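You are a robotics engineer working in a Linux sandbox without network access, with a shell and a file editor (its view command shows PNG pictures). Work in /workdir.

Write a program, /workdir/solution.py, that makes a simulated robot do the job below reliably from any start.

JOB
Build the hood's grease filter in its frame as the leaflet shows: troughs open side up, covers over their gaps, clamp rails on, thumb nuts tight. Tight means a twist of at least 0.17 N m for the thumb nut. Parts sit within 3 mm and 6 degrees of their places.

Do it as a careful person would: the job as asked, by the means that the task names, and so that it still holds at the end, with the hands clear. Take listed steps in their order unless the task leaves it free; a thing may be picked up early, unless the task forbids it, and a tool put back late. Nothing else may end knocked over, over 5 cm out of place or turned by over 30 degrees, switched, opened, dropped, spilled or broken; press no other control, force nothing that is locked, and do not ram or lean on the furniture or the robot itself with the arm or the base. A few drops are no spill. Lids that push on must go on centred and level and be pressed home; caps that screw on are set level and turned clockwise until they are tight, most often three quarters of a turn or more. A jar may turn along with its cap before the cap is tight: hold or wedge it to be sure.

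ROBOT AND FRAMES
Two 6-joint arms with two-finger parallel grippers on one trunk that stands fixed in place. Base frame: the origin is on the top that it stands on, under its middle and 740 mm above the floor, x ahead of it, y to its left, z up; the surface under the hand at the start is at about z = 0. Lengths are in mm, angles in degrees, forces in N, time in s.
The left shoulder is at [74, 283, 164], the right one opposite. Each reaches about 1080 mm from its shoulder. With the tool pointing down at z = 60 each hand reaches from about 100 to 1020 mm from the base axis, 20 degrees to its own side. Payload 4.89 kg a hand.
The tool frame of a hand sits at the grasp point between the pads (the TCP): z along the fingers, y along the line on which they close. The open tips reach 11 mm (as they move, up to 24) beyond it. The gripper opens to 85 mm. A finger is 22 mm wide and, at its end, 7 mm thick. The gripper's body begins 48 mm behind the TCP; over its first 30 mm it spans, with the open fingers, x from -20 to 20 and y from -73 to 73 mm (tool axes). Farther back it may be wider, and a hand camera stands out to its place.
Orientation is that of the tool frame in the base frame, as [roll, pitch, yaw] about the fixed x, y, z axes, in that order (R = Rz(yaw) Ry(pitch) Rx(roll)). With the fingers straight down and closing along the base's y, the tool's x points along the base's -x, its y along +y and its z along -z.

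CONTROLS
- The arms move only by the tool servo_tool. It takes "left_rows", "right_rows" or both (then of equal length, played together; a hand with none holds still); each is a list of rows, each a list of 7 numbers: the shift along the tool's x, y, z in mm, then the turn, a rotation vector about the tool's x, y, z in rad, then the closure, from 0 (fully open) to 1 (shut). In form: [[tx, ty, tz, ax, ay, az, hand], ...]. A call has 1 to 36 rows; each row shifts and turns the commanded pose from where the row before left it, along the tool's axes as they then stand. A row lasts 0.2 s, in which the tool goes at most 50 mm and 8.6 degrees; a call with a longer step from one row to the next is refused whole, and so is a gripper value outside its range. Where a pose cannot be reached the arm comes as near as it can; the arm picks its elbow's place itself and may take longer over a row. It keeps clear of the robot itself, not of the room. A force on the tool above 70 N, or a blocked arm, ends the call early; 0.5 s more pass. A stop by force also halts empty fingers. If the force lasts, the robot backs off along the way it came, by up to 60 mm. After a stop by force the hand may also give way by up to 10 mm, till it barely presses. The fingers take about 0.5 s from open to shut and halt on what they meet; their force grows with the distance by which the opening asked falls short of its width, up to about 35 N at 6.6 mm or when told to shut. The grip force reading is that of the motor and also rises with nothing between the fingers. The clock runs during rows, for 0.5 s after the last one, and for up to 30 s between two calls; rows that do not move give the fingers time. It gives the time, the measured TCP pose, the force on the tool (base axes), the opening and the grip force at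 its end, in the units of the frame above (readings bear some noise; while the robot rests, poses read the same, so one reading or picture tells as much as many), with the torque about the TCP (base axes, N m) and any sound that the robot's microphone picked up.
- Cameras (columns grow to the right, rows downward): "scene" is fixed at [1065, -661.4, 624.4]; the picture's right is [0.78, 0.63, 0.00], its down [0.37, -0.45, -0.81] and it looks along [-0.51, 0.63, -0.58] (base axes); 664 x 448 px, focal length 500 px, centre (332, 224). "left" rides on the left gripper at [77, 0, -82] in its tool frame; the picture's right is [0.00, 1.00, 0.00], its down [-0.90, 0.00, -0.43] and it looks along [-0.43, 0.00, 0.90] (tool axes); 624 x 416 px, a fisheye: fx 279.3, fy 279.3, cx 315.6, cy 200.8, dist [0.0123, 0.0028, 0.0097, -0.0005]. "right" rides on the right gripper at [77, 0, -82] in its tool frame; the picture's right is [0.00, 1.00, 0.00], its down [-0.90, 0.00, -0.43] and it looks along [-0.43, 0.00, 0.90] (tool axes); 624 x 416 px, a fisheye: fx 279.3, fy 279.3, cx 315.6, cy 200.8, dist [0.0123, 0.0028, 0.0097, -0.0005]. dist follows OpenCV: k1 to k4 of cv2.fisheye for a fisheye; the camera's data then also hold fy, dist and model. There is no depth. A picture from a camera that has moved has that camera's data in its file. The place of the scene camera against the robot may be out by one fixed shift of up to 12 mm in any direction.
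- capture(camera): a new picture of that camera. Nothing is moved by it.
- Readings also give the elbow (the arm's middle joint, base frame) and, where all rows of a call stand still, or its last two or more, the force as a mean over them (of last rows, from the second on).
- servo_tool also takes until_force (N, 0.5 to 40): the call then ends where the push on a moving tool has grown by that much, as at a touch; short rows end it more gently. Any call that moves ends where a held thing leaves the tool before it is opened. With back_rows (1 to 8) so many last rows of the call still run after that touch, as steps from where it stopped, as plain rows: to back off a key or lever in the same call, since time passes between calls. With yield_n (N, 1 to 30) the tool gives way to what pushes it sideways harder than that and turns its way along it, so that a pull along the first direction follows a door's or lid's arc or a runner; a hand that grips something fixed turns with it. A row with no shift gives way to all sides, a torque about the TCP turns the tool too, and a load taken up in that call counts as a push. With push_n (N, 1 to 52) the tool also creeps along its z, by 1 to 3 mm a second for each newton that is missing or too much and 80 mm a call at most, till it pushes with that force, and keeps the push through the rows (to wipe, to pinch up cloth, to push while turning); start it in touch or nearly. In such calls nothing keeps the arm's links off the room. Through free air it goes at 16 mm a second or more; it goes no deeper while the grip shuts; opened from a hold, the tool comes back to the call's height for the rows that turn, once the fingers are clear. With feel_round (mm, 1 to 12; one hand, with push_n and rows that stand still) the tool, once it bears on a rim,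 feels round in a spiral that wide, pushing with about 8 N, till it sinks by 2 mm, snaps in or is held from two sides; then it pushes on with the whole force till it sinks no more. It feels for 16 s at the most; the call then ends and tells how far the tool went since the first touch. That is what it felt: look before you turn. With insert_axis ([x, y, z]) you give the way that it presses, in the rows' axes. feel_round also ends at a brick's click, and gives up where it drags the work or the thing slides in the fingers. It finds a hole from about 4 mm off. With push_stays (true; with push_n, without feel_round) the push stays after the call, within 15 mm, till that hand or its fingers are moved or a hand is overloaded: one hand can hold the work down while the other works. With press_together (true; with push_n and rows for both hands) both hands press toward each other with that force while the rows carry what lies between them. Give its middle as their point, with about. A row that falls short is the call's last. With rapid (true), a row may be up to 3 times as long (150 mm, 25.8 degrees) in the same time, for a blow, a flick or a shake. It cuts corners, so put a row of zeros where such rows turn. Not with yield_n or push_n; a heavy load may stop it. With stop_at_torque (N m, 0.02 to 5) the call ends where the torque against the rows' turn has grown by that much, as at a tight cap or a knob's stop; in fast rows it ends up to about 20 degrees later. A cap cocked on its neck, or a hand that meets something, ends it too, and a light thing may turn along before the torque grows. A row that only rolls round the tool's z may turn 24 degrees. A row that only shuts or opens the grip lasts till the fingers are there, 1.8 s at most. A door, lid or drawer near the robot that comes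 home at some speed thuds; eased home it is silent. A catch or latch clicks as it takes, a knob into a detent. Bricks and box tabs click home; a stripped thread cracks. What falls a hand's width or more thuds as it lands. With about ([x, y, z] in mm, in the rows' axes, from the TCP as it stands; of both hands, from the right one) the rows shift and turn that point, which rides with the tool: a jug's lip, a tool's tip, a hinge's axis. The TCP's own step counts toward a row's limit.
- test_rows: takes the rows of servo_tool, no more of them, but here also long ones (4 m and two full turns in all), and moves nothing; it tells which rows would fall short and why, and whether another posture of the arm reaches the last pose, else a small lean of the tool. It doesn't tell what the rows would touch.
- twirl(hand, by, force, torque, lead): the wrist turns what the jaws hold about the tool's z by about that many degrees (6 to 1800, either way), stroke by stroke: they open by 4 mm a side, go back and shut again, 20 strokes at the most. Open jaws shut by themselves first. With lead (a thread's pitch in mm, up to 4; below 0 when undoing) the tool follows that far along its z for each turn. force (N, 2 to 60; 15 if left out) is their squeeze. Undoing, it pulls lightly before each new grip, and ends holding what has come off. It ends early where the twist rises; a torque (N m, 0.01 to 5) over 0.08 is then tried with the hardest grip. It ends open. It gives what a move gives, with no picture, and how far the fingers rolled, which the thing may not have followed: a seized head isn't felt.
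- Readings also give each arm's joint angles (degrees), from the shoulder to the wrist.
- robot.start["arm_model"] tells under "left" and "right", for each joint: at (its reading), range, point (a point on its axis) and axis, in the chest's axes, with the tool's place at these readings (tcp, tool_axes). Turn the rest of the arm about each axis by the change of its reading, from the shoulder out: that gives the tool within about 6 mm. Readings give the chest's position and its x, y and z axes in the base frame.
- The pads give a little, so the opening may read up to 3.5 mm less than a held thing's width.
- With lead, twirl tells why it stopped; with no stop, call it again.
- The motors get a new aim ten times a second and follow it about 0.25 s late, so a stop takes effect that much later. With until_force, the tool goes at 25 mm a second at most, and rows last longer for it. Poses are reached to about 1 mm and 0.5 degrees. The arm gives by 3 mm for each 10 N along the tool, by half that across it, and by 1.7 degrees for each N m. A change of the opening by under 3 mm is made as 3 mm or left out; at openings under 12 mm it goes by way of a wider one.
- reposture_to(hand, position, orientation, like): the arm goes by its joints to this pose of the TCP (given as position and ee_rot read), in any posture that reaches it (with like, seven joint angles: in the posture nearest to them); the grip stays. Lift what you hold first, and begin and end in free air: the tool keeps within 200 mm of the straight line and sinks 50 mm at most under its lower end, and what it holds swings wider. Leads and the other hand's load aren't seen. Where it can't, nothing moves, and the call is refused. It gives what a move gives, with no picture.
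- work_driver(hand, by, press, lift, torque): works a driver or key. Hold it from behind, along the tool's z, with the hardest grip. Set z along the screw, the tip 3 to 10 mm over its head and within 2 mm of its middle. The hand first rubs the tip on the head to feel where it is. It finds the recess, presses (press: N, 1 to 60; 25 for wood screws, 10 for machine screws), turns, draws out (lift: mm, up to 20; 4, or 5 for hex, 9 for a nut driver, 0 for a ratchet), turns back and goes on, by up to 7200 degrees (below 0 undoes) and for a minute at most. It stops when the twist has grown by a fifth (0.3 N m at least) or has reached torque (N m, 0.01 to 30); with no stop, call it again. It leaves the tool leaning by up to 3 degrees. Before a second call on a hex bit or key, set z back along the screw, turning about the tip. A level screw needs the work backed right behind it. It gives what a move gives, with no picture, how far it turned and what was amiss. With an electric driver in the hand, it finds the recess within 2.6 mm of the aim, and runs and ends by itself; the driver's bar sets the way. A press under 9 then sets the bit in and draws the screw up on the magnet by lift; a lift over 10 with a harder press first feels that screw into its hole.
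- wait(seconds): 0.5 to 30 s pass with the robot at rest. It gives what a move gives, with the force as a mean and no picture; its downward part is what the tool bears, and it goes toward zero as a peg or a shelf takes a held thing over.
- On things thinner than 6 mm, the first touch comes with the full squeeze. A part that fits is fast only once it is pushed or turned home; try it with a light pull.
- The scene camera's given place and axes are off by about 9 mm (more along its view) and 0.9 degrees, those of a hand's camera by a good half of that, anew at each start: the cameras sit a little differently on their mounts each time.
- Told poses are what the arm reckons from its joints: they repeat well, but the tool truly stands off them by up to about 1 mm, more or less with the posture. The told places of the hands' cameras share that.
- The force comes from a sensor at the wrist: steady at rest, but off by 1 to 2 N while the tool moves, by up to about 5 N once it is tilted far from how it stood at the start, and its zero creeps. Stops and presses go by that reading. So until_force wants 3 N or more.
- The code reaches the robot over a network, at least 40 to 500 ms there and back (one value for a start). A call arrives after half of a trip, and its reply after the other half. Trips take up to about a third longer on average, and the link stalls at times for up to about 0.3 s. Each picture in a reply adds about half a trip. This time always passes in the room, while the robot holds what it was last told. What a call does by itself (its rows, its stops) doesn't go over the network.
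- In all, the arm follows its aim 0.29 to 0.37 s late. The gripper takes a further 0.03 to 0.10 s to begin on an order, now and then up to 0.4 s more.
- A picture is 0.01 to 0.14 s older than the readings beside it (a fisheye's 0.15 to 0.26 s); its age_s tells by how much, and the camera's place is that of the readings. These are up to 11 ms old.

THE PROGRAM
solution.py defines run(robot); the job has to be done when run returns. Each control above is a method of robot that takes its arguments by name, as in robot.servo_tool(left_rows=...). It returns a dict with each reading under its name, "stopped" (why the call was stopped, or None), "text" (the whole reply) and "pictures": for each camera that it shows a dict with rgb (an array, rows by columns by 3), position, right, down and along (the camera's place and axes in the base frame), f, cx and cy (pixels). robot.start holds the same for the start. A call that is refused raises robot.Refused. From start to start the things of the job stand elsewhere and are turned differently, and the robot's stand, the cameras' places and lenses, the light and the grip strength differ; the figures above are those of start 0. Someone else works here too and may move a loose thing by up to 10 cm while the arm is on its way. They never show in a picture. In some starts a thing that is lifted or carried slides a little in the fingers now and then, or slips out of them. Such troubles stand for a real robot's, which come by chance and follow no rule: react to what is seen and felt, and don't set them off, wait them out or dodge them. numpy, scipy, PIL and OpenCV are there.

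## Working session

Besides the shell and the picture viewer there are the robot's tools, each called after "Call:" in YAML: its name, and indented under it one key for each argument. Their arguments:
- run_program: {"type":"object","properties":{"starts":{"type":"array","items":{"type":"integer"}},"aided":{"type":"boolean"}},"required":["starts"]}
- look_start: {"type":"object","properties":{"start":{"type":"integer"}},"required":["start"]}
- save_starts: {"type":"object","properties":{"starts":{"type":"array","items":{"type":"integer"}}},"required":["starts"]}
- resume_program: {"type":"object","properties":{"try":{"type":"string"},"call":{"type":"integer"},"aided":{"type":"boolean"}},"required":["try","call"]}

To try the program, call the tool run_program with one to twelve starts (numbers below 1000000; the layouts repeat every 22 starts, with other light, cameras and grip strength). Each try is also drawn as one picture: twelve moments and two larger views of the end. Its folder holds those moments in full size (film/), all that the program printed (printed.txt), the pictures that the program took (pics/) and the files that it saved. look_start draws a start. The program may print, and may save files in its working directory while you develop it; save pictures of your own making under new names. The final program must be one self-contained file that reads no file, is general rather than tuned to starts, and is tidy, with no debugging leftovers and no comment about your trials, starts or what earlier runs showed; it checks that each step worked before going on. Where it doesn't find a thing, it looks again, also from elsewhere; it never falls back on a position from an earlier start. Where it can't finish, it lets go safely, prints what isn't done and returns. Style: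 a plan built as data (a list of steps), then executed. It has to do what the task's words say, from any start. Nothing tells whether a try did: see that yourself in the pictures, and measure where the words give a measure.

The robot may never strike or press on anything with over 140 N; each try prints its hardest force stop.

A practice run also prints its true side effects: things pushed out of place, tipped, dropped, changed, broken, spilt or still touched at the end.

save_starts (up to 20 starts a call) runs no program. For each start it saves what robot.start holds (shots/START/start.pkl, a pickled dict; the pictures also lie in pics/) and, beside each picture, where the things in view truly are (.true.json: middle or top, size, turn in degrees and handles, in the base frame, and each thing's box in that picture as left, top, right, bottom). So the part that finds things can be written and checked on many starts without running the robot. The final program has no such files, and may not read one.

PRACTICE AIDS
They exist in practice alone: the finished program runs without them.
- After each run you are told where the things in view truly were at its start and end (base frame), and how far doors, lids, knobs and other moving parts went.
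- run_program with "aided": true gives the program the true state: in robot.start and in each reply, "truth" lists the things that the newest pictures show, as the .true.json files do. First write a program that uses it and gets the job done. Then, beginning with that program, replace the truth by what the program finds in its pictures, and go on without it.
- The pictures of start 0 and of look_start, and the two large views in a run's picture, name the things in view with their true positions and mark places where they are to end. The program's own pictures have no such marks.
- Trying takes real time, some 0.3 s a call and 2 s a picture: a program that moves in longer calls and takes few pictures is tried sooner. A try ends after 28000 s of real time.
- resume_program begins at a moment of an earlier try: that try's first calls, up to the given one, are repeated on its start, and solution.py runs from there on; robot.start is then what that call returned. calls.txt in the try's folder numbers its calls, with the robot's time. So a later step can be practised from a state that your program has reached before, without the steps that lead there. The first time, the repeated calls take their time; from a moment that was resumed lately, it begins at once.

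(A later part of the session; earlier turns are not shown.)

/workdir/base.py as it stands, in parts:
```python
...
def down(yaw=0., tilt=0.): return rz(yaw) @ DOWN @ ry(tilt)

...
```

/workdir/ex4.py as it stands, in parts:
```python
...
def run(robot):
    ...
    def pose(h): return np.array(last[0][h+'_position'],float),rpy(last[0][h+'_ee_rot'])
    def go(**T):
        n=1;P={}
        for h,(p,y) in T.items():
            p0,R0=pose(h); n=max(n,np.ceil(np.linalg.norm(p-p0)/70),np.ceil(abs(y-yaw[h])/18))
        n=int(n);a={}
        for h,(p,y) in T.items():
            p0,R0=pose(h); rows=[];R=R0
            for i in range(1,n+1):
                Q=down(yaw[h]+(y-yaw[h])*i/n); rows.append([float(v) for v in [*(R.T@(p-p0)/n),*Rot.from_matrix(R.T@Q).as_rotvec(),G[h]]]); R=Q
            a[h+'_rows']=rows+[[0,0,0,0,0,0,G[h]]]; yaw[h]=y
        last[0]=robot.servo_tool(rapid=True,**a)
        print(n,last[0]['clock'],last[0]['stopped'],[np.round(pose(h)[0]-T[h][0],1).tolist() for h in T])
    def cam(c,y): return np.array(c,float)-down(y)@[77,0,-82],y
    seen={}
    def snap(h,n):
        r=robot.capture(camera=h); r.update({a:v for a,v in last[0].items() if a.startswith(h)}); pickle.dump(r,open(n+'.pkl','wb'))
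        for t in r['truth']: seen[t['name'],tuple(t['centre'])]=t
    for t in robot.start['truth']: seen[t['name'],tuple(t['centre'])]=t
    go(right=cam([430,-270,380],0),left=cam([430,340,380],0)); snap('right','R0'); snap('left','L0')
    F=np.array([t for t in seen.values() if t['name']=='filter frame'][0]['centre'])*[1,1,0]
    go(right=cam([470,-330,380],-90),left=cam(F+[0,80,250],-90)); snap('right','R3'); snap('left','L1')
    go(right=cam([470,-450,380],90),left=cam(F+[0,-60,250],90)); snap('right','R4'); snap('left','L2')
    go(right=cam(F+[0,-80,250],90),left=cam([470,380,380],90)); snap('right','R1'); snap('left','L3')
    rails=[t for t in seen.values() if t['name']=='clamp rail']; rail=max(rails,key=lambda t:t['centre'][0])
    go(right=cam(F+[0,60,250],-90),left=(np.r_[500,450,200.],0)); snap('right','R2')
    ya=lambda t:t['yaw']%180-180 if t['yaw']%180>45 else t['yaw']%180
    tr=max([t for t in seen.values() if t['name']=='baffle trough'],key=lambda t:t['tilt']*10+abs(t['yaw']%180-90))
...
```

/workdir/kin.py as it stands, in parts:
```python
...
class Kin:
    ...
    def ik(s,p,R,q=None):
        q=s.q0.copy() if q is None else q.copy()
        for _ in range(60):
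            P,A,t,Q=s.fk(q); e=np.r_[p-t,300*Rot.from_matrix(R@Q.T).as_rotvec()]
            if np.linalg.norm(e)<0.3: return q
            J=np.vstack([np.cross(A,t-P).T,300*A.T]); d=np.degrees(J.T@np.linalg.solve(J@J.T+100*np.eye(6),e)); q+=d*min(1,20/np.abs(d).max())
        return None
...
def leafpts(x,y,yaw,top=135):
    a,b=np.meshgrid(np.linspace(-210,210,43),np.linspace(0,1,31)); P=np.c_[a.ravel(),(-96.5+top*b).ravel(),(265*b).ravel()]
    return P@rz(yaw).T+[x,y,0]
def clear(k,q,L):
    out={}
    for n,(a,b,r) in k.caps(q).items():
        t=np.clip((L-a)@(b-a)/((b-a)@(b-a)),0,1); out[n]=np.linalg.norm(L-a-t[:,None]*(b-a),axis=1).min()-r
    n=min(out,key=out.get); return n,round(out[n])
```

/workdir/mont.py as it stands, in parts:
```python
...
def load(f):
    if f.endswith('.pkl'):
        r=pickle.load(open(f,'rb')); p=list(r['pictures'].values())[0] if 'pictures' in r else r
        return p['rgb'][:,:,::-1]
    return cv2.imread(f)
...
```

View /workdir/view/a.png

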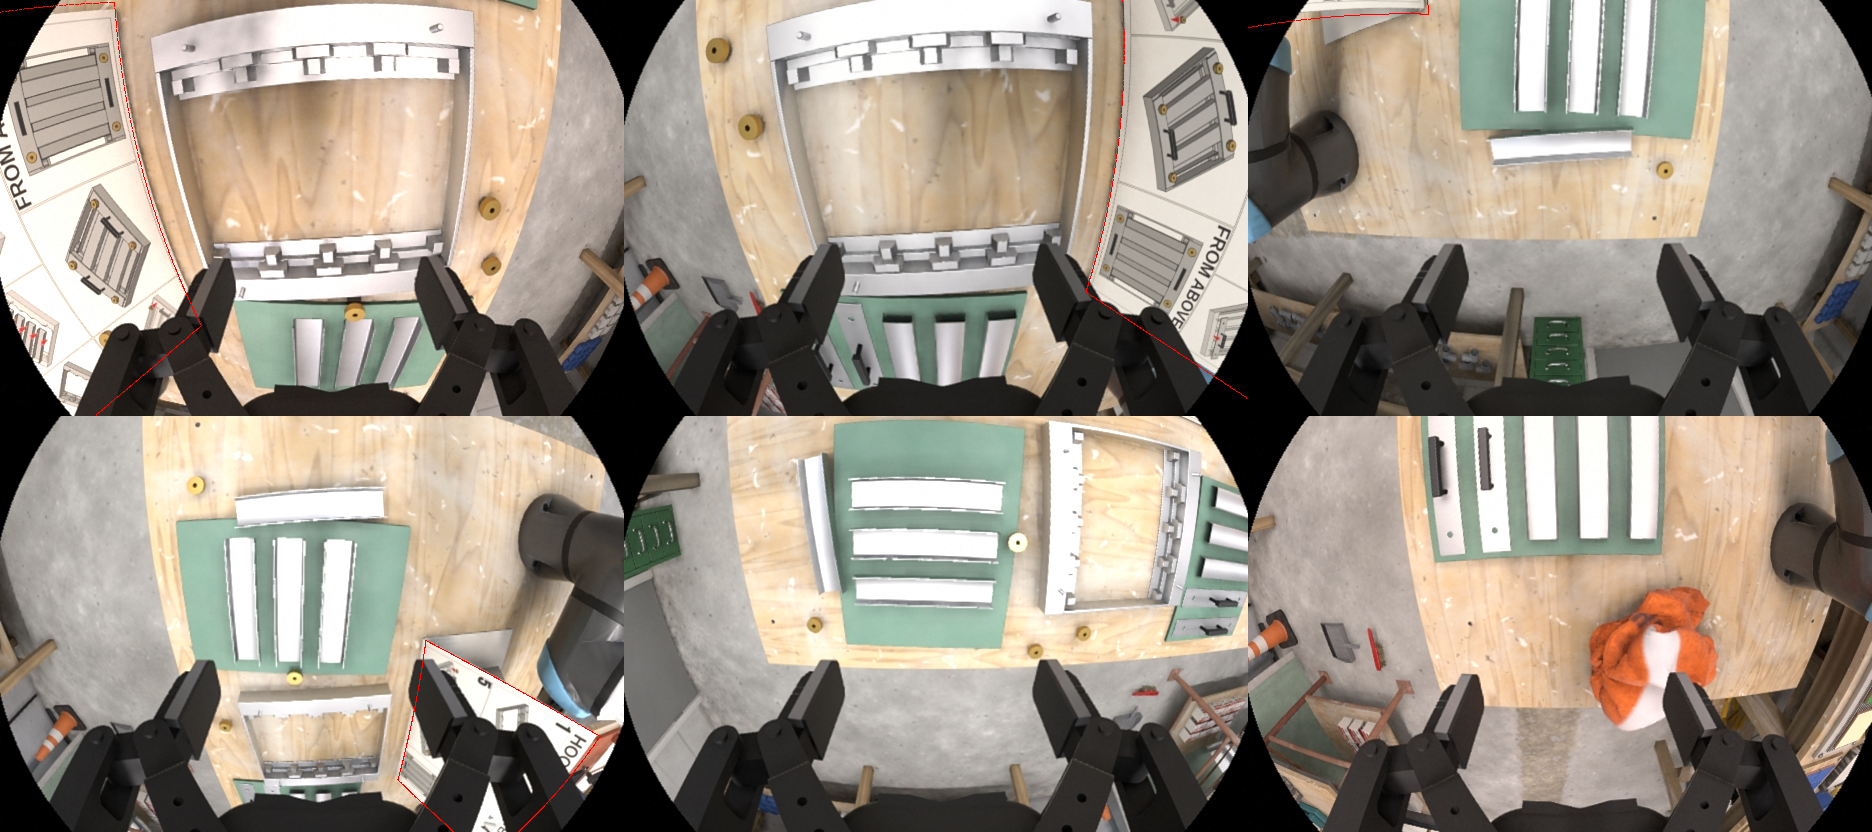

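```bash
cd /workdir; cat > t.py <<'E'
import kin,pickle,numpy as np,glob,os
for f in sorted(glob.glob('runs/006_start0/*.pkl'),key=os.path.getmtime):
    r=pickle.load(open(f,'rb')); l=[(t['centre'][:2],t['yaw'],t['tilt']) for t in r['truth'] if t['name']=='leaflet']
    if l and ('done' in f or 'over' in f): print(os.path.basename(f)[:-4],*l[0],end='; ')
print()
st=pickle.load(open('shots/0/start.pkl','rb')); K={h:kin.Kin(st,h) for h in('left','right')}
for h,L,ys in [('left',(177,117,89),range(-100,501,50)),('left',(182,70,83),range(-200,401,50)),('right',(184,-24,92),range(-400,201,50))]:
    P=kin.leafpts(*L,153); print(h,L); print('x\\y',*['%7d'%y for y in ys])
    for x in (320,370,440,505,570,640,690):
        o=[]
        for y in ys:
            q=K[h].ik(np.array([x,y,45.]),kin.down(90 if h=='right' else -90)); o.append('%4s%3d'%tuple((lambda a:(a[0][:2],a[1]))(kin.clear(K[h],q,P))) if q is not None else '      -')
        print(x,*o)
E
python3 t.py
```

```text
t0_hover [182.0, 70.0] 83.0 0; t0_done [182.0, 70.0] 83.0 0; t1_hover [182.0, 70.0] 83.0 0; t1_done [182.0, 70.0] 83.0 0; c0_hover [182.0, 70.0] 83.0 0; c0_done [182.0, 70.0] 83.0 0; r0_hover [182.0, 70.0] 83.0 0; r0_done [182.0, 70.0] 83.0 0; 
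left (177, 117, 89)
x\y    -100     -50       0      50     100     150     200     250     300     350     400     450     500
320   gr 30   gr 29   gr 28   gr 28   gr 27   gr 26   gr 25   gr 25   gr 24   up 10   sh-16   up-39   sh-52
370   up 70   up 71   up 70   up 68   up 63   up 57   up 47   up 34   up 18   up  0   up-21   up-41   up-48
440   up 50   up 51   up 50   up 47   up 43   up 36   up 27   up 16   up  2   up-13   up-30   up-46   up-46
505   up 29   up 31   up 30   up 28   up 24   up 18   up 10   up  0   up-11   up-24   up-38   up-48   up-46
570   up  7   up 10   up 10   up  8   up  5   up  0   up -7   up-15   up-25   up-36   up-45   up-48   up-45
640   up-18   up-14   up-12   up-13   up-15   up-19   up-25   up-32   up-38   up-48   up-45   up-49   up-45
690   up-39   up-33   up-30   up-29   up-30   up-33   up-37   up-43   up-45   up-49   up-45   up-48   up-45
left (182, 70, 83)
x\y    -200    -150    -100     -50       0      50     100     150     200     250     300     350     400
320   gr 64   gr 45   gr 40   gr 34   gr 29   gr 24   gr 19   gr 13   gr  8   gr  3   gr 13   sh 33   sh  8
370   up 85   gr 88   gr 83   gr 77   gr 72   gr 67   gr 61   gr 56   gr 51   gr 46   up 45   up 26   up  6
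440   up 61   up 67   up 72   up 74   up 74   up 72   up 69   up 62   up 54   up 43   up 29   up 14   up -2
505   up 36   up 44   up 49   up 52   up 53   up 52   up 48   up 43   up 36   up 26   up 15   up  3   up-10
570   up  8   up 19   up 25   up 29   up 31   up 31   up 28   up 24   up 18   up 10   up  1   up -9   up-19
640   up-26   up-12   up -2   up  3   up  7   up  7   up  6   up  3   up -1   up -7   up-14   up-23   up-30
690   up-46   up-37   up-24   up-16   up-12   up-10   up-10   up-12   up-15   up-20   up-26   up-33   up-37
right (184, -24, 92)
x\y    -400    -350    -300    -250    -200    -150    -100     -50       0      50     100     150     200
320   sh 10   sh 27   sh 51   gr 18   gr 15   gr 17   gr 18   gr 20   gr 21   gr 23   gr 24   gr 26   gr 28
370   up 14   up 26   up 42   up 57   gr 58   gr 60   gr 61   gr 63   gr 64   gr 66   gr 67   gr 69   gr 71
440   up 12   up 19   up 29   up 40   up 50   up 57   up 63   up 66   up 67   up 65   up 62   up 58   up 53
505   up 10   up 12   up 18   up 26   up 33   up 39   up 43   up 45   up 45   up 43   up 40   up 36   up 29
570   up  8   up  7   up  9   up 13   up 17   up 21   up 23   up 24   up 23   up 21   up 17   up 12   up  3
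640   up  8   up  4   up  2   up  2   up  2   up  3   up  2   up  1   up -1   up -5   up -9   up-17   up-31
690   up  8   up  3   up -1   up -5   up -7   up -9   up-11   up-15   up-19   up-24   up-30   up-41   up-47
```

```bash
cd /workdir; python3 - <<'E'
s=open('ex4.py').read()
a=s.index("    go(right=cam([430,-270,380],0)")
new='''    log=open('log.txt','w')
    def leaf(n,h='right'):
        snap(h,n); r=pickle.load(open(n+'.pkl','rb')); print(n,[(t['centre'],t['yaw'],t['tilt']) for t in r['truth'] if t['name']=='leaflet'],last[0]['stopped'],file=log,flush=True)
    go(right=(pose('right')[0],110),left=(pose('left')[0],-110)); leaf('RS'); leaf('LS','left')
    F=np.array([t for t in seen.values() if t['name']=='filter frame'][0]['centre'])*[1,1,0]
    go(right=cam([470,-420,380],90),left=cam(F+[0,90,250],-90)); leaf('R4'); snap('left','L1')
    go(right=cam([430,-270,380],0),left=cam(F+[0,-60,250],90)); snap('right','R0'); snap('left','L2')
    go(right=cam(F+[0,-130,250],90),left=cam([380,300,400],0)); leaf('R1'); snap('left','L0')
    go(right=cam(F+[0,0,250],-90)); snap('right','R2')
    rail=max([t for t in seen.values() if t['name']=='clamp rail'],key=lambda t:t['centre'][0])
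    ya=lambda t:t['yaw']%180-180 if t['yaw']%180>45 else t['yaw']%180
    nuts=sorted([t for t in seen.values() if t['name']=='thumb nut' and t['centre'][1]<-100 and t['centre'][0]>300],key=lambda t:-t['tilt'])
    for j,y in enumerate((0,90)):
        go(right=(np.r_[nuts[0]['centre'][:2],95]-down(y)@[35,0,0],y)); snap('right',f'nut0{j}')
    cv=min([t for t in seen.values() if t['name']=='baffle cover'],key=lambda t:t['centre'][0])
    go(right=(np.r_[480,-200,250.],110),left=(np.r_[cv['centre'][:2],110],ya(cv)),v=25); leaf('pre'); snap('left','cover')
    go(left=(np.r_[rail['centre'][:2],120],ya(rail)),v=20); snap('left','rail'); leaf('mid')
    go(left=(np.r_[rail['centre'][:2],75],ya(rail)),v=10); leaf('post')
    go(left=(np.r_[450,250,200.],0),v=30); leaf('end')
'''
s=s[:a]+new
s=s.replace('def go(**T)','def go(v=70,**T)').replace('p-p0)/70','p-p0)/v').replace("        print(n,last[0]['clock']","        0 and print(n,last[0]['clock']")
open('ex5.py','w').write(s)
E
cat base.py ex5.py > solution.py
```

```text
(no output)
```

Call:
run_program:
  starts: [0,3,5,8,10,11,12,15]
  aided: true

```text
start 0: the program ran to its end; ended at 43 s after 28 calls; force stops 0; side effects: none; picture: runs/008_start0/film.png
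truly, at the start (base frame, mm): filter frame middle [507.0, 16.0, 24.0], turned 95.0 degrees; baffle trough middle [571.0, -295.0, 17.0], turned 90.0 degrees; baffle trough middle [505.0, -295.0, 17.0], turned 90.0 degrees; baffle trough middle [439.0, -295.0, 17.0], turned 90.0 degrees; baffle trough middle [373.0, -295.0, 17.0], turned 90.0 degrees; baffle cover middle [503.0, 325.0, 17.0], turned 91.0 degrees; baffle cover middle [437.0, 324.0, 17.0], turned 91.0 degrees; baffle cover middle [371.0, 322.0, 17.0], turned 91.0 degrees; clamp rail middle [635.0, 329.0, 26.0], turned 91.0 degrees; clamp rail middle [569.0, 327.0, 26.0], turned 91.0 degrees; thumb nut middle [654.0, -439.0, 12.0], turned 9.0 degrees; thumb nut middle [584.0, -480.0, 8.0], turned -32.0 degrees; thumb nut middle [684.0, -52.0, 8.0], turned -95.0 degrees; thumb nut middle [624.0, -180.0, 16.0], turned -45.0 degrees; cover board middle [503.0, 325.0, 4.0], turned 91.0 degrees; trough board middle [505.0, -295.0, 4.0], turned 90.0 degrees
truly, at the end (base frame, mm): filter frame middle [507.0, 16.0, 24.0], turned 95.0 degrees; baffle trough middle [571.0, -295.0, 17.0], turned 90.0 degrees; baffle trough middle [505.0, -295.0, 17.0], turned 90.0 degrees; baffle trough middle [439.0, -295.0, 17.0], turned 90.0 degrees; baffle trough middle [373.0, -295.0, 17.0], turned 90.0 degrees; baffle cover middle [503.0, 325.0, 17.0], turned 91.0 degrees; baffle cover middle [437.0, 324.0, 17.0], turned 91.0 degrees; baffle cover middle [371.0, 322.0, 17.0], turned 91.0 degrees; clamp rail middle [635.0, 329.0, 26.0], turned 91.0 degrees; clamp rail middle [569.0, 327.0, 26.0], turned 91.0 degrees; thumb nut middle [654.0, -439.0, 12.0], turned 9.0 degrees; thumb nut middle [584.0, -480.0, 8.0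], turned -32.0 degrees; thumb nut middle [684.0, -52.0, 8.0], turned -95.0 degrees; thumb nut middle [624.0, -180.0, 16.0], turned -45.0 degrees; cover board middle [503.0, 325.0, 4.0], turned 91.0 degrees; trough board middle [505.0, -295.0, 4.0], turned 90.0 degrees

start 3: the program ran to its end; ended at 35 s after 28 calls; force stops 0; side effects: none; picture: runs/008_start3/film.png
truly, at the start (base frame, mm): filter frame middle [450.0, -4.0, 24.0], turned 175.0 degrees; baffle trough middle [571.0, -295.0, 17.0], turned 90.0 degrees; baffle trough middle [505.0, -295.0, 17.0], turned 90.0 degrees; baffle trough middle [439.0, -295.0, 17.0], turned 90.0 degrees; baffle trough middle [373.0, -295.0, 17.0], turned 90.0 degrees; baffle cover middle [503.0, 308.0, 17.0], turned 91.0 degrees; baffle cover middle [437.0, 306.0, 17.0], turned 91.0 degrees; baffle cover middle [372.0, 283.0, 17.0], turned 92.0 degrees; clamp rail middle [646.0, 353.0, 26.0], turned -98.0 degrees; clamp rail middle [569.0, 310.0, 26.0], turned 91.0 degrees; thumb nut middle [534.0, -474.0, 8.0], turned -44.0 degrees; thumb nut middle [658.0, -313.0, 16.0], turned -130.0 degrees; thumb nut middle [614.0, -454.0, 8.0], turned -98.0 degrees; thumb nut middle [669.0, -179.0, 16.0], turned -92.0 degrees; trough board middle [505.0, -295.0, 4.0], turned 90.0 degrees; cover board middle [503.0, 308.0, 4.0], turned 91.0 degrees
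truly, at the end (base frame, mm): filter frame middle [450.0, -4.0, 24.0], turned 175.0 degrees; baffle trough middle [571.0, -295.0, 17.0], turned 90.0 degrees; baffle trough middle [505.0, -295.0, 17.0], turned 90.0 degrees; baffle trough middle [439.0, -295.0, 17.0], turned 90.0 degrees; baffle trough middle [373.0, -295.0, 17.0], turned 90.0 degrees; baffle cover middle [503.0, 308.0, 17.0], turned 91.0 degrees; baffle cover middle [437.0, 306.0, 17.0], turned 91.0 degrees; baffle cover middle [372.0, 283.0, 17.0], turned 92.0 degrees; clamp rail middle [646.0, 353.0, 26.0], turned -98.0 degrees; clamp rail middle [569.0, 310.0, 26.0], turned 91.0 degrees; thumb nut middle [534.0, -474.0, 8.0], turned -44.0 degrees; thumb nut middle [658.0, -313.0, 16.0], turned -130.0 degrees; thumb nut middle [614.0, -454.0, 8.0], turned -98.0 degrees; thumb nut middle [669.0, -179.0, 16.0], turned -92.0 degrees; cover board middle [503.0, 308.0, 4.0], turned 91.0 degrees; trough board middle [505.0, -295.0, 4.0], turned 90.0 degrees

start 5: the program ran to its end; ended at 46 s after 28 calls; force stops 0; side effects: none; picture: runs/008_start5/film.png
truly, at the start (base frame, mm): filter frame middle [487.0, 105.0, 24.0], turned 91.0 degrees; baffle trough middle [571.0, -195.0, 17.0], turned 90.0 degrees; baffle trough middle [505.0, -195.0, 17.0], turned 90.0 degrees; baffle trough middle [439.0, -195.0, 17.0], turned 90.0 degrees; baffle trough middle [373.0, -195.0, 17.0], turned 90.0 degrees; baffle cover middle [505.0, 415.0, 17.0], turned 90.0 degrees; baffle cover middle [439.0, 415.0, 17.0], turned 90.0 degrees; baffle cover middle [366.0, 386.0, 17.0], turned 93.0 degrees; clamp rail middle [637.0, 415.0, 26.0], turned 90.0 degrees; clamp rail middle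 [571.0, 415.0, 26.0], turned 90.0 degrees; thumb nut middle [683.0, -290.0, 12.0], turned -91.0 degrees; thumb nut middle [685.0, -151.0, 8.0], turned 48.0 degrees; thumb nut middle [656.0, 72.0, 8.0], turned 158.0 degrees; thumb nut middle [419.0, -334.0, 8.0], turned 49.0 degrees; leaflet middle [183.0, 67.0, 133.0], turned 96.0 degrees; trough board middle [505.0, -195.0, 4.0], turned 90.0 degrees
truly, at the end (base frame, mm): filter frame middle [487.0, 105.0, 24.0], turned 91.0 degrees; baffle trough middle [571.0, -195.0, 17.0], turned 90.0 degrees; baffle trough middle [505.0, -195.0, 17.0], turned 90.0 degrees; baffle trough middle [439.0, -195.0, 17.0], turned 90.0 degrees; baffle trough middle [373.0, -195.0, 17.0], turned 90.0 degrees; baffle cover middle [505.0, 415.0, 17.0], turned 90.0 degrees; baffle cover middle [439.0, 415.0, 17.0], turned 90.0 degrees; baffle cover middle [366.0, 386.0, 17.0], turned 93.0 degrees; clamp rail middle [637.0, 415.0, 26.0], turned 90.0 degrees; clamp rail middle [571.0, 415.0, 26.0], turned 90.0 degrees; thumb nut middle [683.0, -290.0, 12.0], turned -91.0 degrees; thumb nut middle [685.0, -151.0, 8.0], turned 48.0 degrees; thumb nut middle [656.0, 72.0, 8.0], turned 158.0 degrees; thumb nut middle [419.0, -334.0, 8.0], turned 49.0 degrees; trough board middle [505.0, -195.0, 4.0], turned 90.0 degrees; cover board middle [505.0, 415.0, 4.0], turned 90.0 degrees

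start 8: the program ran to its end; ended at 38 s after 28 calls; force stops 0; side effects: none; picture: runs/008_start8/film.png
truly, at the start (base frame, mm): filter frame middle [466.0, 96.0, 24.0], turned 89.0 degrees; baffle trough middle [571.0, -195.0, 17.0], turned 90.0 degrees; baffle trough middle [505.0, -195.0, 17.0], turned 90.0 degrees; baffle trough middle [439.0, -195.0, 17.0], turned 90.0 degrees; baffle trough middle [373.0, -195.0, 17.0], turned 90.0 degrees; baffle cover middle [504.0, 426.0, 17.0], turned 99.0 degrees; baffle cover middle [439.0, 416.0, 17.0], turned 99.0 degrees; baffle cover middle [374.0, 405.0, 17.0], turned 99.0 degrees; clamp rail middle [634.0, 448.0, 26.0], turned 99.0 degrees; clamp rail middle [569.0, 437.0, 26.0], turned 99.0 degrees; thumb nut middle [645.0, 22.0, 8.0], turned 149.0 degrees; thumb nut middle [470.0, -328.0, 11.0], turned -79.0 degrees; thumb nut middle [693.0, -255.0, 8.0], turned 10.0 degrees; thumb nut middle [682.0, 183.0, 8.0], turned -177.0 degrees; leaflet middle [177.0, 117.0, 133.0], turned 89.0 degrees; trough board middle [505.0, -195.0, 4.0], turned 90.0 degrees
truly, at the end (base frame, mm): filter frame middle [466.0, 96.0, 24.0], turned 89.0 degrees; baffle trough middle [571.0, -195.0, 17.0], turned 90.0 degrees; baffle trough middle [505.0, -195.0, 17.0], turned 90.0 degrees; baffle trough middle [439.0, -195.0, 17.0], turned 90.0 degrees; baffle trough middle [373.0, -195.0, 17.0], turned 90.0 degrees; baffle cover middle [504.0, 426.0, 17.0], turned 99.0 degrees; baffle cover middle [439.0, 416.0, 17.0], turned 99.0 degrees; baffle cover middle [374.0, 405.0, 17.0], turned 99.0 degrees; clamp rail middle [634.0, 448.0, 26.0], turned 99.0 degrees; clamp rail middle [569.0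, 437.0, 26.0], turned 99.0 degrees; thumb nut middle [645.0, 22.0, 8.0], turned 149.0 degrees; thumb nut middle [470.0, -328.0, 11.0], turned -79.0 degrees; thumb nut middle [693.0, -255.0, 8.0], turned 10.0 degrees; thumb nut middle [682.0, 183.0, 8.0], turned -177.0 degrees; trough board middle [505.0, -195.0, 4.0], turned 90.0 degrees; cover board middle [504.0, 426.0, 4.0], turned 99.0 degrees

start 10: the program ran to its end; ended at 30 s after 28 calls; force stops 0; side effects: none; picture: runs/008_start10/film.png
truly, at the start (base frame, mm): filter frame middle [466.0, 16.0, 24.0], turned 93.0 degrees; baffle trough middle [571.0, -295.0, 17.0], turned 90.0 degrees; baffle trough middle [505.0, -295.0, 17.0], turned 90.0 degrees; baffle trough middle [439.0, -295.0, 17.0], turned 90.0 degrees; baffle trough middle [373.0, -295.0, 17.0], turned 90.0 degrees; baffle cover middle [505.0, 315.0, 17.0], turned 90.0 degrees; baffle cover middle [441.0, 364.0, 17.0], turned -93.0 degrees; baffle cover middle [373.0, 315.0, 17.0], turned 90.0 degrees; clamp rail middle [635.0, 402.0, 26.0], turned -89.0 degrees; clamp rail middle [571.0, 315.0, 26.0], turned 90.0 degrees; thumb nut middle [501.0, -495.0, 8.0], turned 89.0 degrees; thumb nut middle [583.0, -460.0, 8.0], turned -56.0 degrees; thumb nut middle [535.0, -162.0, 10.0], turned -58.0 degrees; thumb nut middle [648.0, -123.0, 8.0], turned -65.0 degrees; trough board middle [505.0, -295.0, 4.0], turned 90.0 degrees; cover board middle [505.0, 315.0, 4.0], turned 90.0 degrees
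truly, at the end (base frame, mm): filter frame middle [466.0, 16.0, 24.0], turned 93.0 degrees; baffle trough middle [571.0, -295.0, 17.0], turned 90.0 degrees; baffle trough middle [505.0, -295.0, 17.0], turned 90.0 degrees; baffle trough middle [439.0, -295.0, 17.0], turned 90.0 degrees; baffle trough middle [373.0, -295.0, 17.0], turned 90.0 degrees; baffle cover middle [505.0, 315.0, 17.0], turned 90.0 degrees; baffle cover middle [441.0, 364.0, 17.0], turned -93.0 degrees; baffle cover middle [373.0, 315.0, 17.0], turned 90.0 degrees; clamp rail middle [635.0, 402.0, 26.0], turned -89.0 degrees; clamp rail middle [571.0, 315.0, 26.0], turned 90.0 degrees; thumb nut middle [501.0, -495.0, 8.0], turned 89.0 degrees; thumb nut middle [583.0, -460.0, 8.0], turned -56.0 degrees; thumb nut middle [535.0, -162.0, 10.0], turned -58.0 degrees; thumb nut middle [648.0, -123.0, 8.0], turned -65.0 degrees; cover board middle [505.0, 315.0, 4.0], turned 90.0 degrees; trough board middle [505.0, -295.0, 4.0], turned 90.0 degrees

start 11: the program ran to its end; ended at 29 s after 28 calls; force stops 0; side effects: none; picture: runs/008_start11/film.png
truly, at the start (base frame, mm): filter frame middle [495.0, 110.0, 24.0], turned 90.0 degrees; baffle trough middle [571.0, -195.0, 17.0], turned 90.0 degrees; baffle trough middle [505.0, -195.0, 17.0], turned 90.0 degrees; baffle trough middle [439.0, -195.0, 17.0], turned 90.0 degrees; baffle trough middle [373.0, -195.0, 17.0], turned 90.0 degrees; baffle cover middle [508.0, 417.0, 17.0], turned 88.0 degrees; baffle cover middle [442.0, 420.0, 17.0], turned 88.0 degrees; baffle cover middle [376.0, 422.0, 17.0], turned 88.0 degrees; clamp rail middle [640.0, 413.0, 26.0], turned 88.0 degrees; clamp rail middle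 [574.0, 415.0, 26.0], turned 88.0 degrees; thumb nut middle [468.0, -388.0, 8.0], turned -62.0 degrees; thumb nut middle [663.0, 26.0, 8.0], turned -87.0 degrees; thumb nut middle [394.0, -62.0, 11.0], turned -136.0 degrees; thumb nut middle [674.0, 158.0, 8.0], turned 83.0 degrees; cover board middle [508.0, 417.0, 4.0], turned 88.0 degrees; trough board middle [505.0, -195.0, 4.0], turned 90.0 degrees
truly, at the end (base frame, mm): filter frame middle [495.0, 110.0, 24.0], turned 90.0 degrees; baffle trough middle [571.0, -195.0, 17.0], turned 90.0 degrees; baffle trough middle [505.0, -195.0, 17.0], turned 90.0 degrees; baffle trough middle [439.0, -195.0, 17.0], turned 90.0 degrees; baffle trough middle [373.0, -195.0, 17.0], turned 90.0 degrees; baffle cover middle [508.0, 417.0, 17.0], turned 88.0 degrees; baffle cover middle [442.0, 420.0, 17.0], turned 88.0 degrees; baffle cover middle [376.0, 422.0, 17.0], turned 88.0 degrees; clamp rail middle [640.0, 413.0, 26.0], turned 88.0 degrees; clamp rail middle [574.0, 415.0, 26.0], turned 88.0 degrees; thumb nut middle [468.0, -388.0, 8.0], turned -62.0 degrees; thumb nut middle [663.0, 26.0, 8.0], turned -87.0 degrees; thumb nut middle [394.0, -62.0, 11.0], turned -136.0 degrees; thumb nut middle [674.0, 158.0, 8.0], turned 83.0 degrees; trough board middle [505.0, -195.0, 4.0], turned 90.0 degrees; cover board middle [508.0, 417.0, 4.0], turned 88.0 degrees

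start 12: the program ran to its end; ended at 28 s after 28 calls; force stops 0; side effects: none; picture: runs/008_start12/film.png
truly, at the start (base frame, mm): filter frame middle [502.0, 56.0, 24.0], turned 87.0 degrees; baffle trough middle [571.0, -245.0, 17.0], turned 90.0 degrees; baffle trough middle [505.0, -245.0, 17.0], turned 90.0 degrees; baffle trough middle [439.0, -245.0, 17.0], turned 90.0 degrees; baffle trough middle [352.0, -334.0, 17.0], turned -80.0 degrees; baffle cover middle [504.0, 363.0, 17.0], turned 88.0 degrees; baffle cover middle [438.0, 365.0, 17.0], turned 88.0 degrees; baffle cover middle [372.0, 368.0, 17.0], turned 88.0 degrees; clamp rail middle [635.0, 358.0, 26.0], turned 88.0 degrees; clamp rail middle [570.0, 360.0, 26.0], turned 88.0 degrees; thumb nut middle [651.0, -368.0, 16.0], turned -32.0 degrees; thumb nut middle [678.0, -262.0, 10.0], turned -144.0 degrees; thumb nut middle [687.0, -62.0, 8.0], turned 103.0 degrees; thumb nut middle [352.0, -179.0, 16.0], turned -30.0 degrees; cover board middle [504.0, 363.0, 4.0], turned 88.0 degrees; trough board middle [505.0, -245.0, 4.0], turned 90.0 degrees
truly, at the end (base frame, mm): filter frame middle [502.0, 56.0, 24.0], turned 87.0 degrees; baffle trough middle [571.0, -245.0, 17.0], turned 90.0 degrees; baffle trough middle [505.0, -245.0, 17.0], turned 90.0 degrees; baffle trough middle [439.0, -245.0, 17.0], turned 90.0 degrees; baffle trough middle [352.0, -334.0, 17.0], turned -80.0 degrees; baffle cover middle [504.0, 363.0, 17.0], turned 88.0 degrees; baffle cover middle [438.0, 365.0, 17.0], turned 88.0 degrees; baffle cover middle [372.0, 368.0, 17.0], turned 88.0 degrees; clamp rail middle [635.0, 358.0, 26.0], turned 88.0 degrees; clamp rail middle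 [570.0, 360.0, 26.0], turned 88.0 degrees; thumb nut middle [651.0, -368.0, 16.0], turned -32.0 degrees; thumb nut middle [678.0, -262.0, 10.0], turned -144.0 degrees; thumb nut middle [687.0, -62.0, 8.0], turned 103.0 degrees; thumb nut middle [352.0, -179.0, 16.0], turned -30.0 degrees; cover board middle [504.0, 363.0, 4.0], turned 88.0 degrees; trough board middle [505.0, -245.0, 4.0], turned 90.0 degrees

start 15: the program ran to its end; ended at 29 s after 28 calls; force stops 0; side effects: none; picture: runs/008_start15/film.png
truly, at the start (base frame, mm): filter frame middle [472.0, 46.0, 24.0], turned -91.0 degrees; baffle trough middle [571.0, -245.0, 17.0], turned 90.0 degrees; baffle trough middle [505.0, -245.0, 17.0], turned 90.0 degrees; baffle trough middle [439.0, -245.0, 17.0], turned 90.0 degrees; baffle trough middle [373.0, -245.0, 17.0], turned 90.0 degrees; baffle cover middle [509.0, 366.0, 17.0], turned 91.0 degrees; baffle cover middle [443.0, 365.0, 17.0], turned 91.0 degrees; baffle cover middle [377.0, 364.0, 17.0], turned 91.0 degrees; clamp rail middle [693.0, 311.0, 22.0], turned -90.0 degrees; clamp rail middle [575.0, 367.0, 26.0], turned 91.0 degrees; thumb nut middle [388.0, -389.0, 8.0], turned 106.0 degrees; thumb nut middle [643.0, -409.0, 8.0], turned -98.0 degrees; thumb nut middle [651.0, 8.0, 8.0], turned -7.0 degrees; thumb nut middle [564.0, -431.0, 8.0], turned -134.0 degrees; cover board middle [509.0, 366.0, 4.0], turned 91.0 degrees; trough board middle [505.0, -245.0, 4.0], turned 90.0 degrees
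truly, at the end (base frame, mm): filter frame middle [472.0, 46.0, 24.0], turned -91.0 degrees; baffle trough middle [571.0, -245.0, 17.0], turned 90.0 degrees; baffle trough middle [505.0, -245.0, 17.0], turned 90.0 degrees; baffle trough middle [439.0, -245.0, 17.0], turned 90.0 degrees; baffle trough middle [373.0, -245.0, 17.0], turned 90.0 degrees; baffle cover middle [509.0, 366.0, 17.0], turned 91.0 degrees; baffle cover middle [443.0, 365.0, 17.0], turned 91.0 degrees; baffle cover middle [377.0, 364.0, 17.0], turned 91.0 degrees; clamp rail middle [693.0, 311.0, 22.0], turned -90.0 degrees; clamp rail middle [575.0, 367.0, 26.0], turned 91.0 degrees; thumb nut middle [388.0, -389.0, 8.0], turned 106.0 degrees; thumb nut middle [643.0, -409.0, 8.0], turned -98.0 degrees; thumb nut middle [651.0, 8.0, 8.0], turned -7.0 degrees; thumb nut middle [564.0, -431.0, 8.0], turned -134.0 degrees; cover board middle [509.0, 366.0, 4.0], turned 91.0 degrees; trough board middle [505.0, -245.0, 4.0], turned 90.0 degrees
```

```bash
cd /workdir; for D in runs/008*; do echo $D $(ls -la --time-style=full-iso $D/RS.pkl $D/end.pkl | awk '{print substr($7,1,8)}'); cat $D/log.txt | sed 's/None//; s/\.0//g' | cut -c1-130 | tr '\n' ' '; echo; done
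```

```text
runs/008_start0 01:04:51 01:06:55
RS []  LS []  R4 [([182, 70, 133], 83, 0)]  R1 []  pre []  mid []  post []  end []  
runs/008_start10 01:04:02 01:05:51
RS []  LS []  R4 [([185, -19, 133], 91, 0)]  R1 [([185, -19, 133], 91, 0)]  pre []  mid []  post []  end []  
runs/008_start11 01:05:42 01:07:24
RS []  LS []  R4 [([210, 59, 133], 85, 0)]  R1 [([210, 59, 133], 85, 0)]  pre []  mid []  post []  end []  
runs/008_start12 01:04:53 01:06:37
RS []  LS []  R4 [([185, 81, 133], 92, 0)]  R1 []  pre []  mid []  post []  end []  
runs/008_start15 01:03:58 01:05:40
RS []  LS []  R4 [([187, 37, 133], 85, 0)]  R1 [([187, 37, 133], 85, 0)]  pre []  mid []  post []  end []  
runs/008_start3 01:03:57 01:05:59
RS []  LS []  R4 [([179, 67, 133], 91, 0)]  R1 [([179, 67, 133], 91, 0)]  pre []  mid []  post []  end []  
runs/008_start5 01:07:06 01:09:24
RS [([183, 67, 133], 96, 0)]  LS [([183, 67, 133], 96, 0)]  R4 [([183, 67, 133], 96, 0)]  R1 [([186, 68, 133], 95, 0)]  pre []  mid []  post []  end []  
runs/008_start8 01:05:07 01:07:24
RS [([177, 117, 133], 89, 0)]  LS [([177, 117, 133], 89, 0)]  R4 [([177, 117, 133], 89, 0)]  R1 [([179, 117, 133], 89, 0)]  pre []  mid []  post []  end []  
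```

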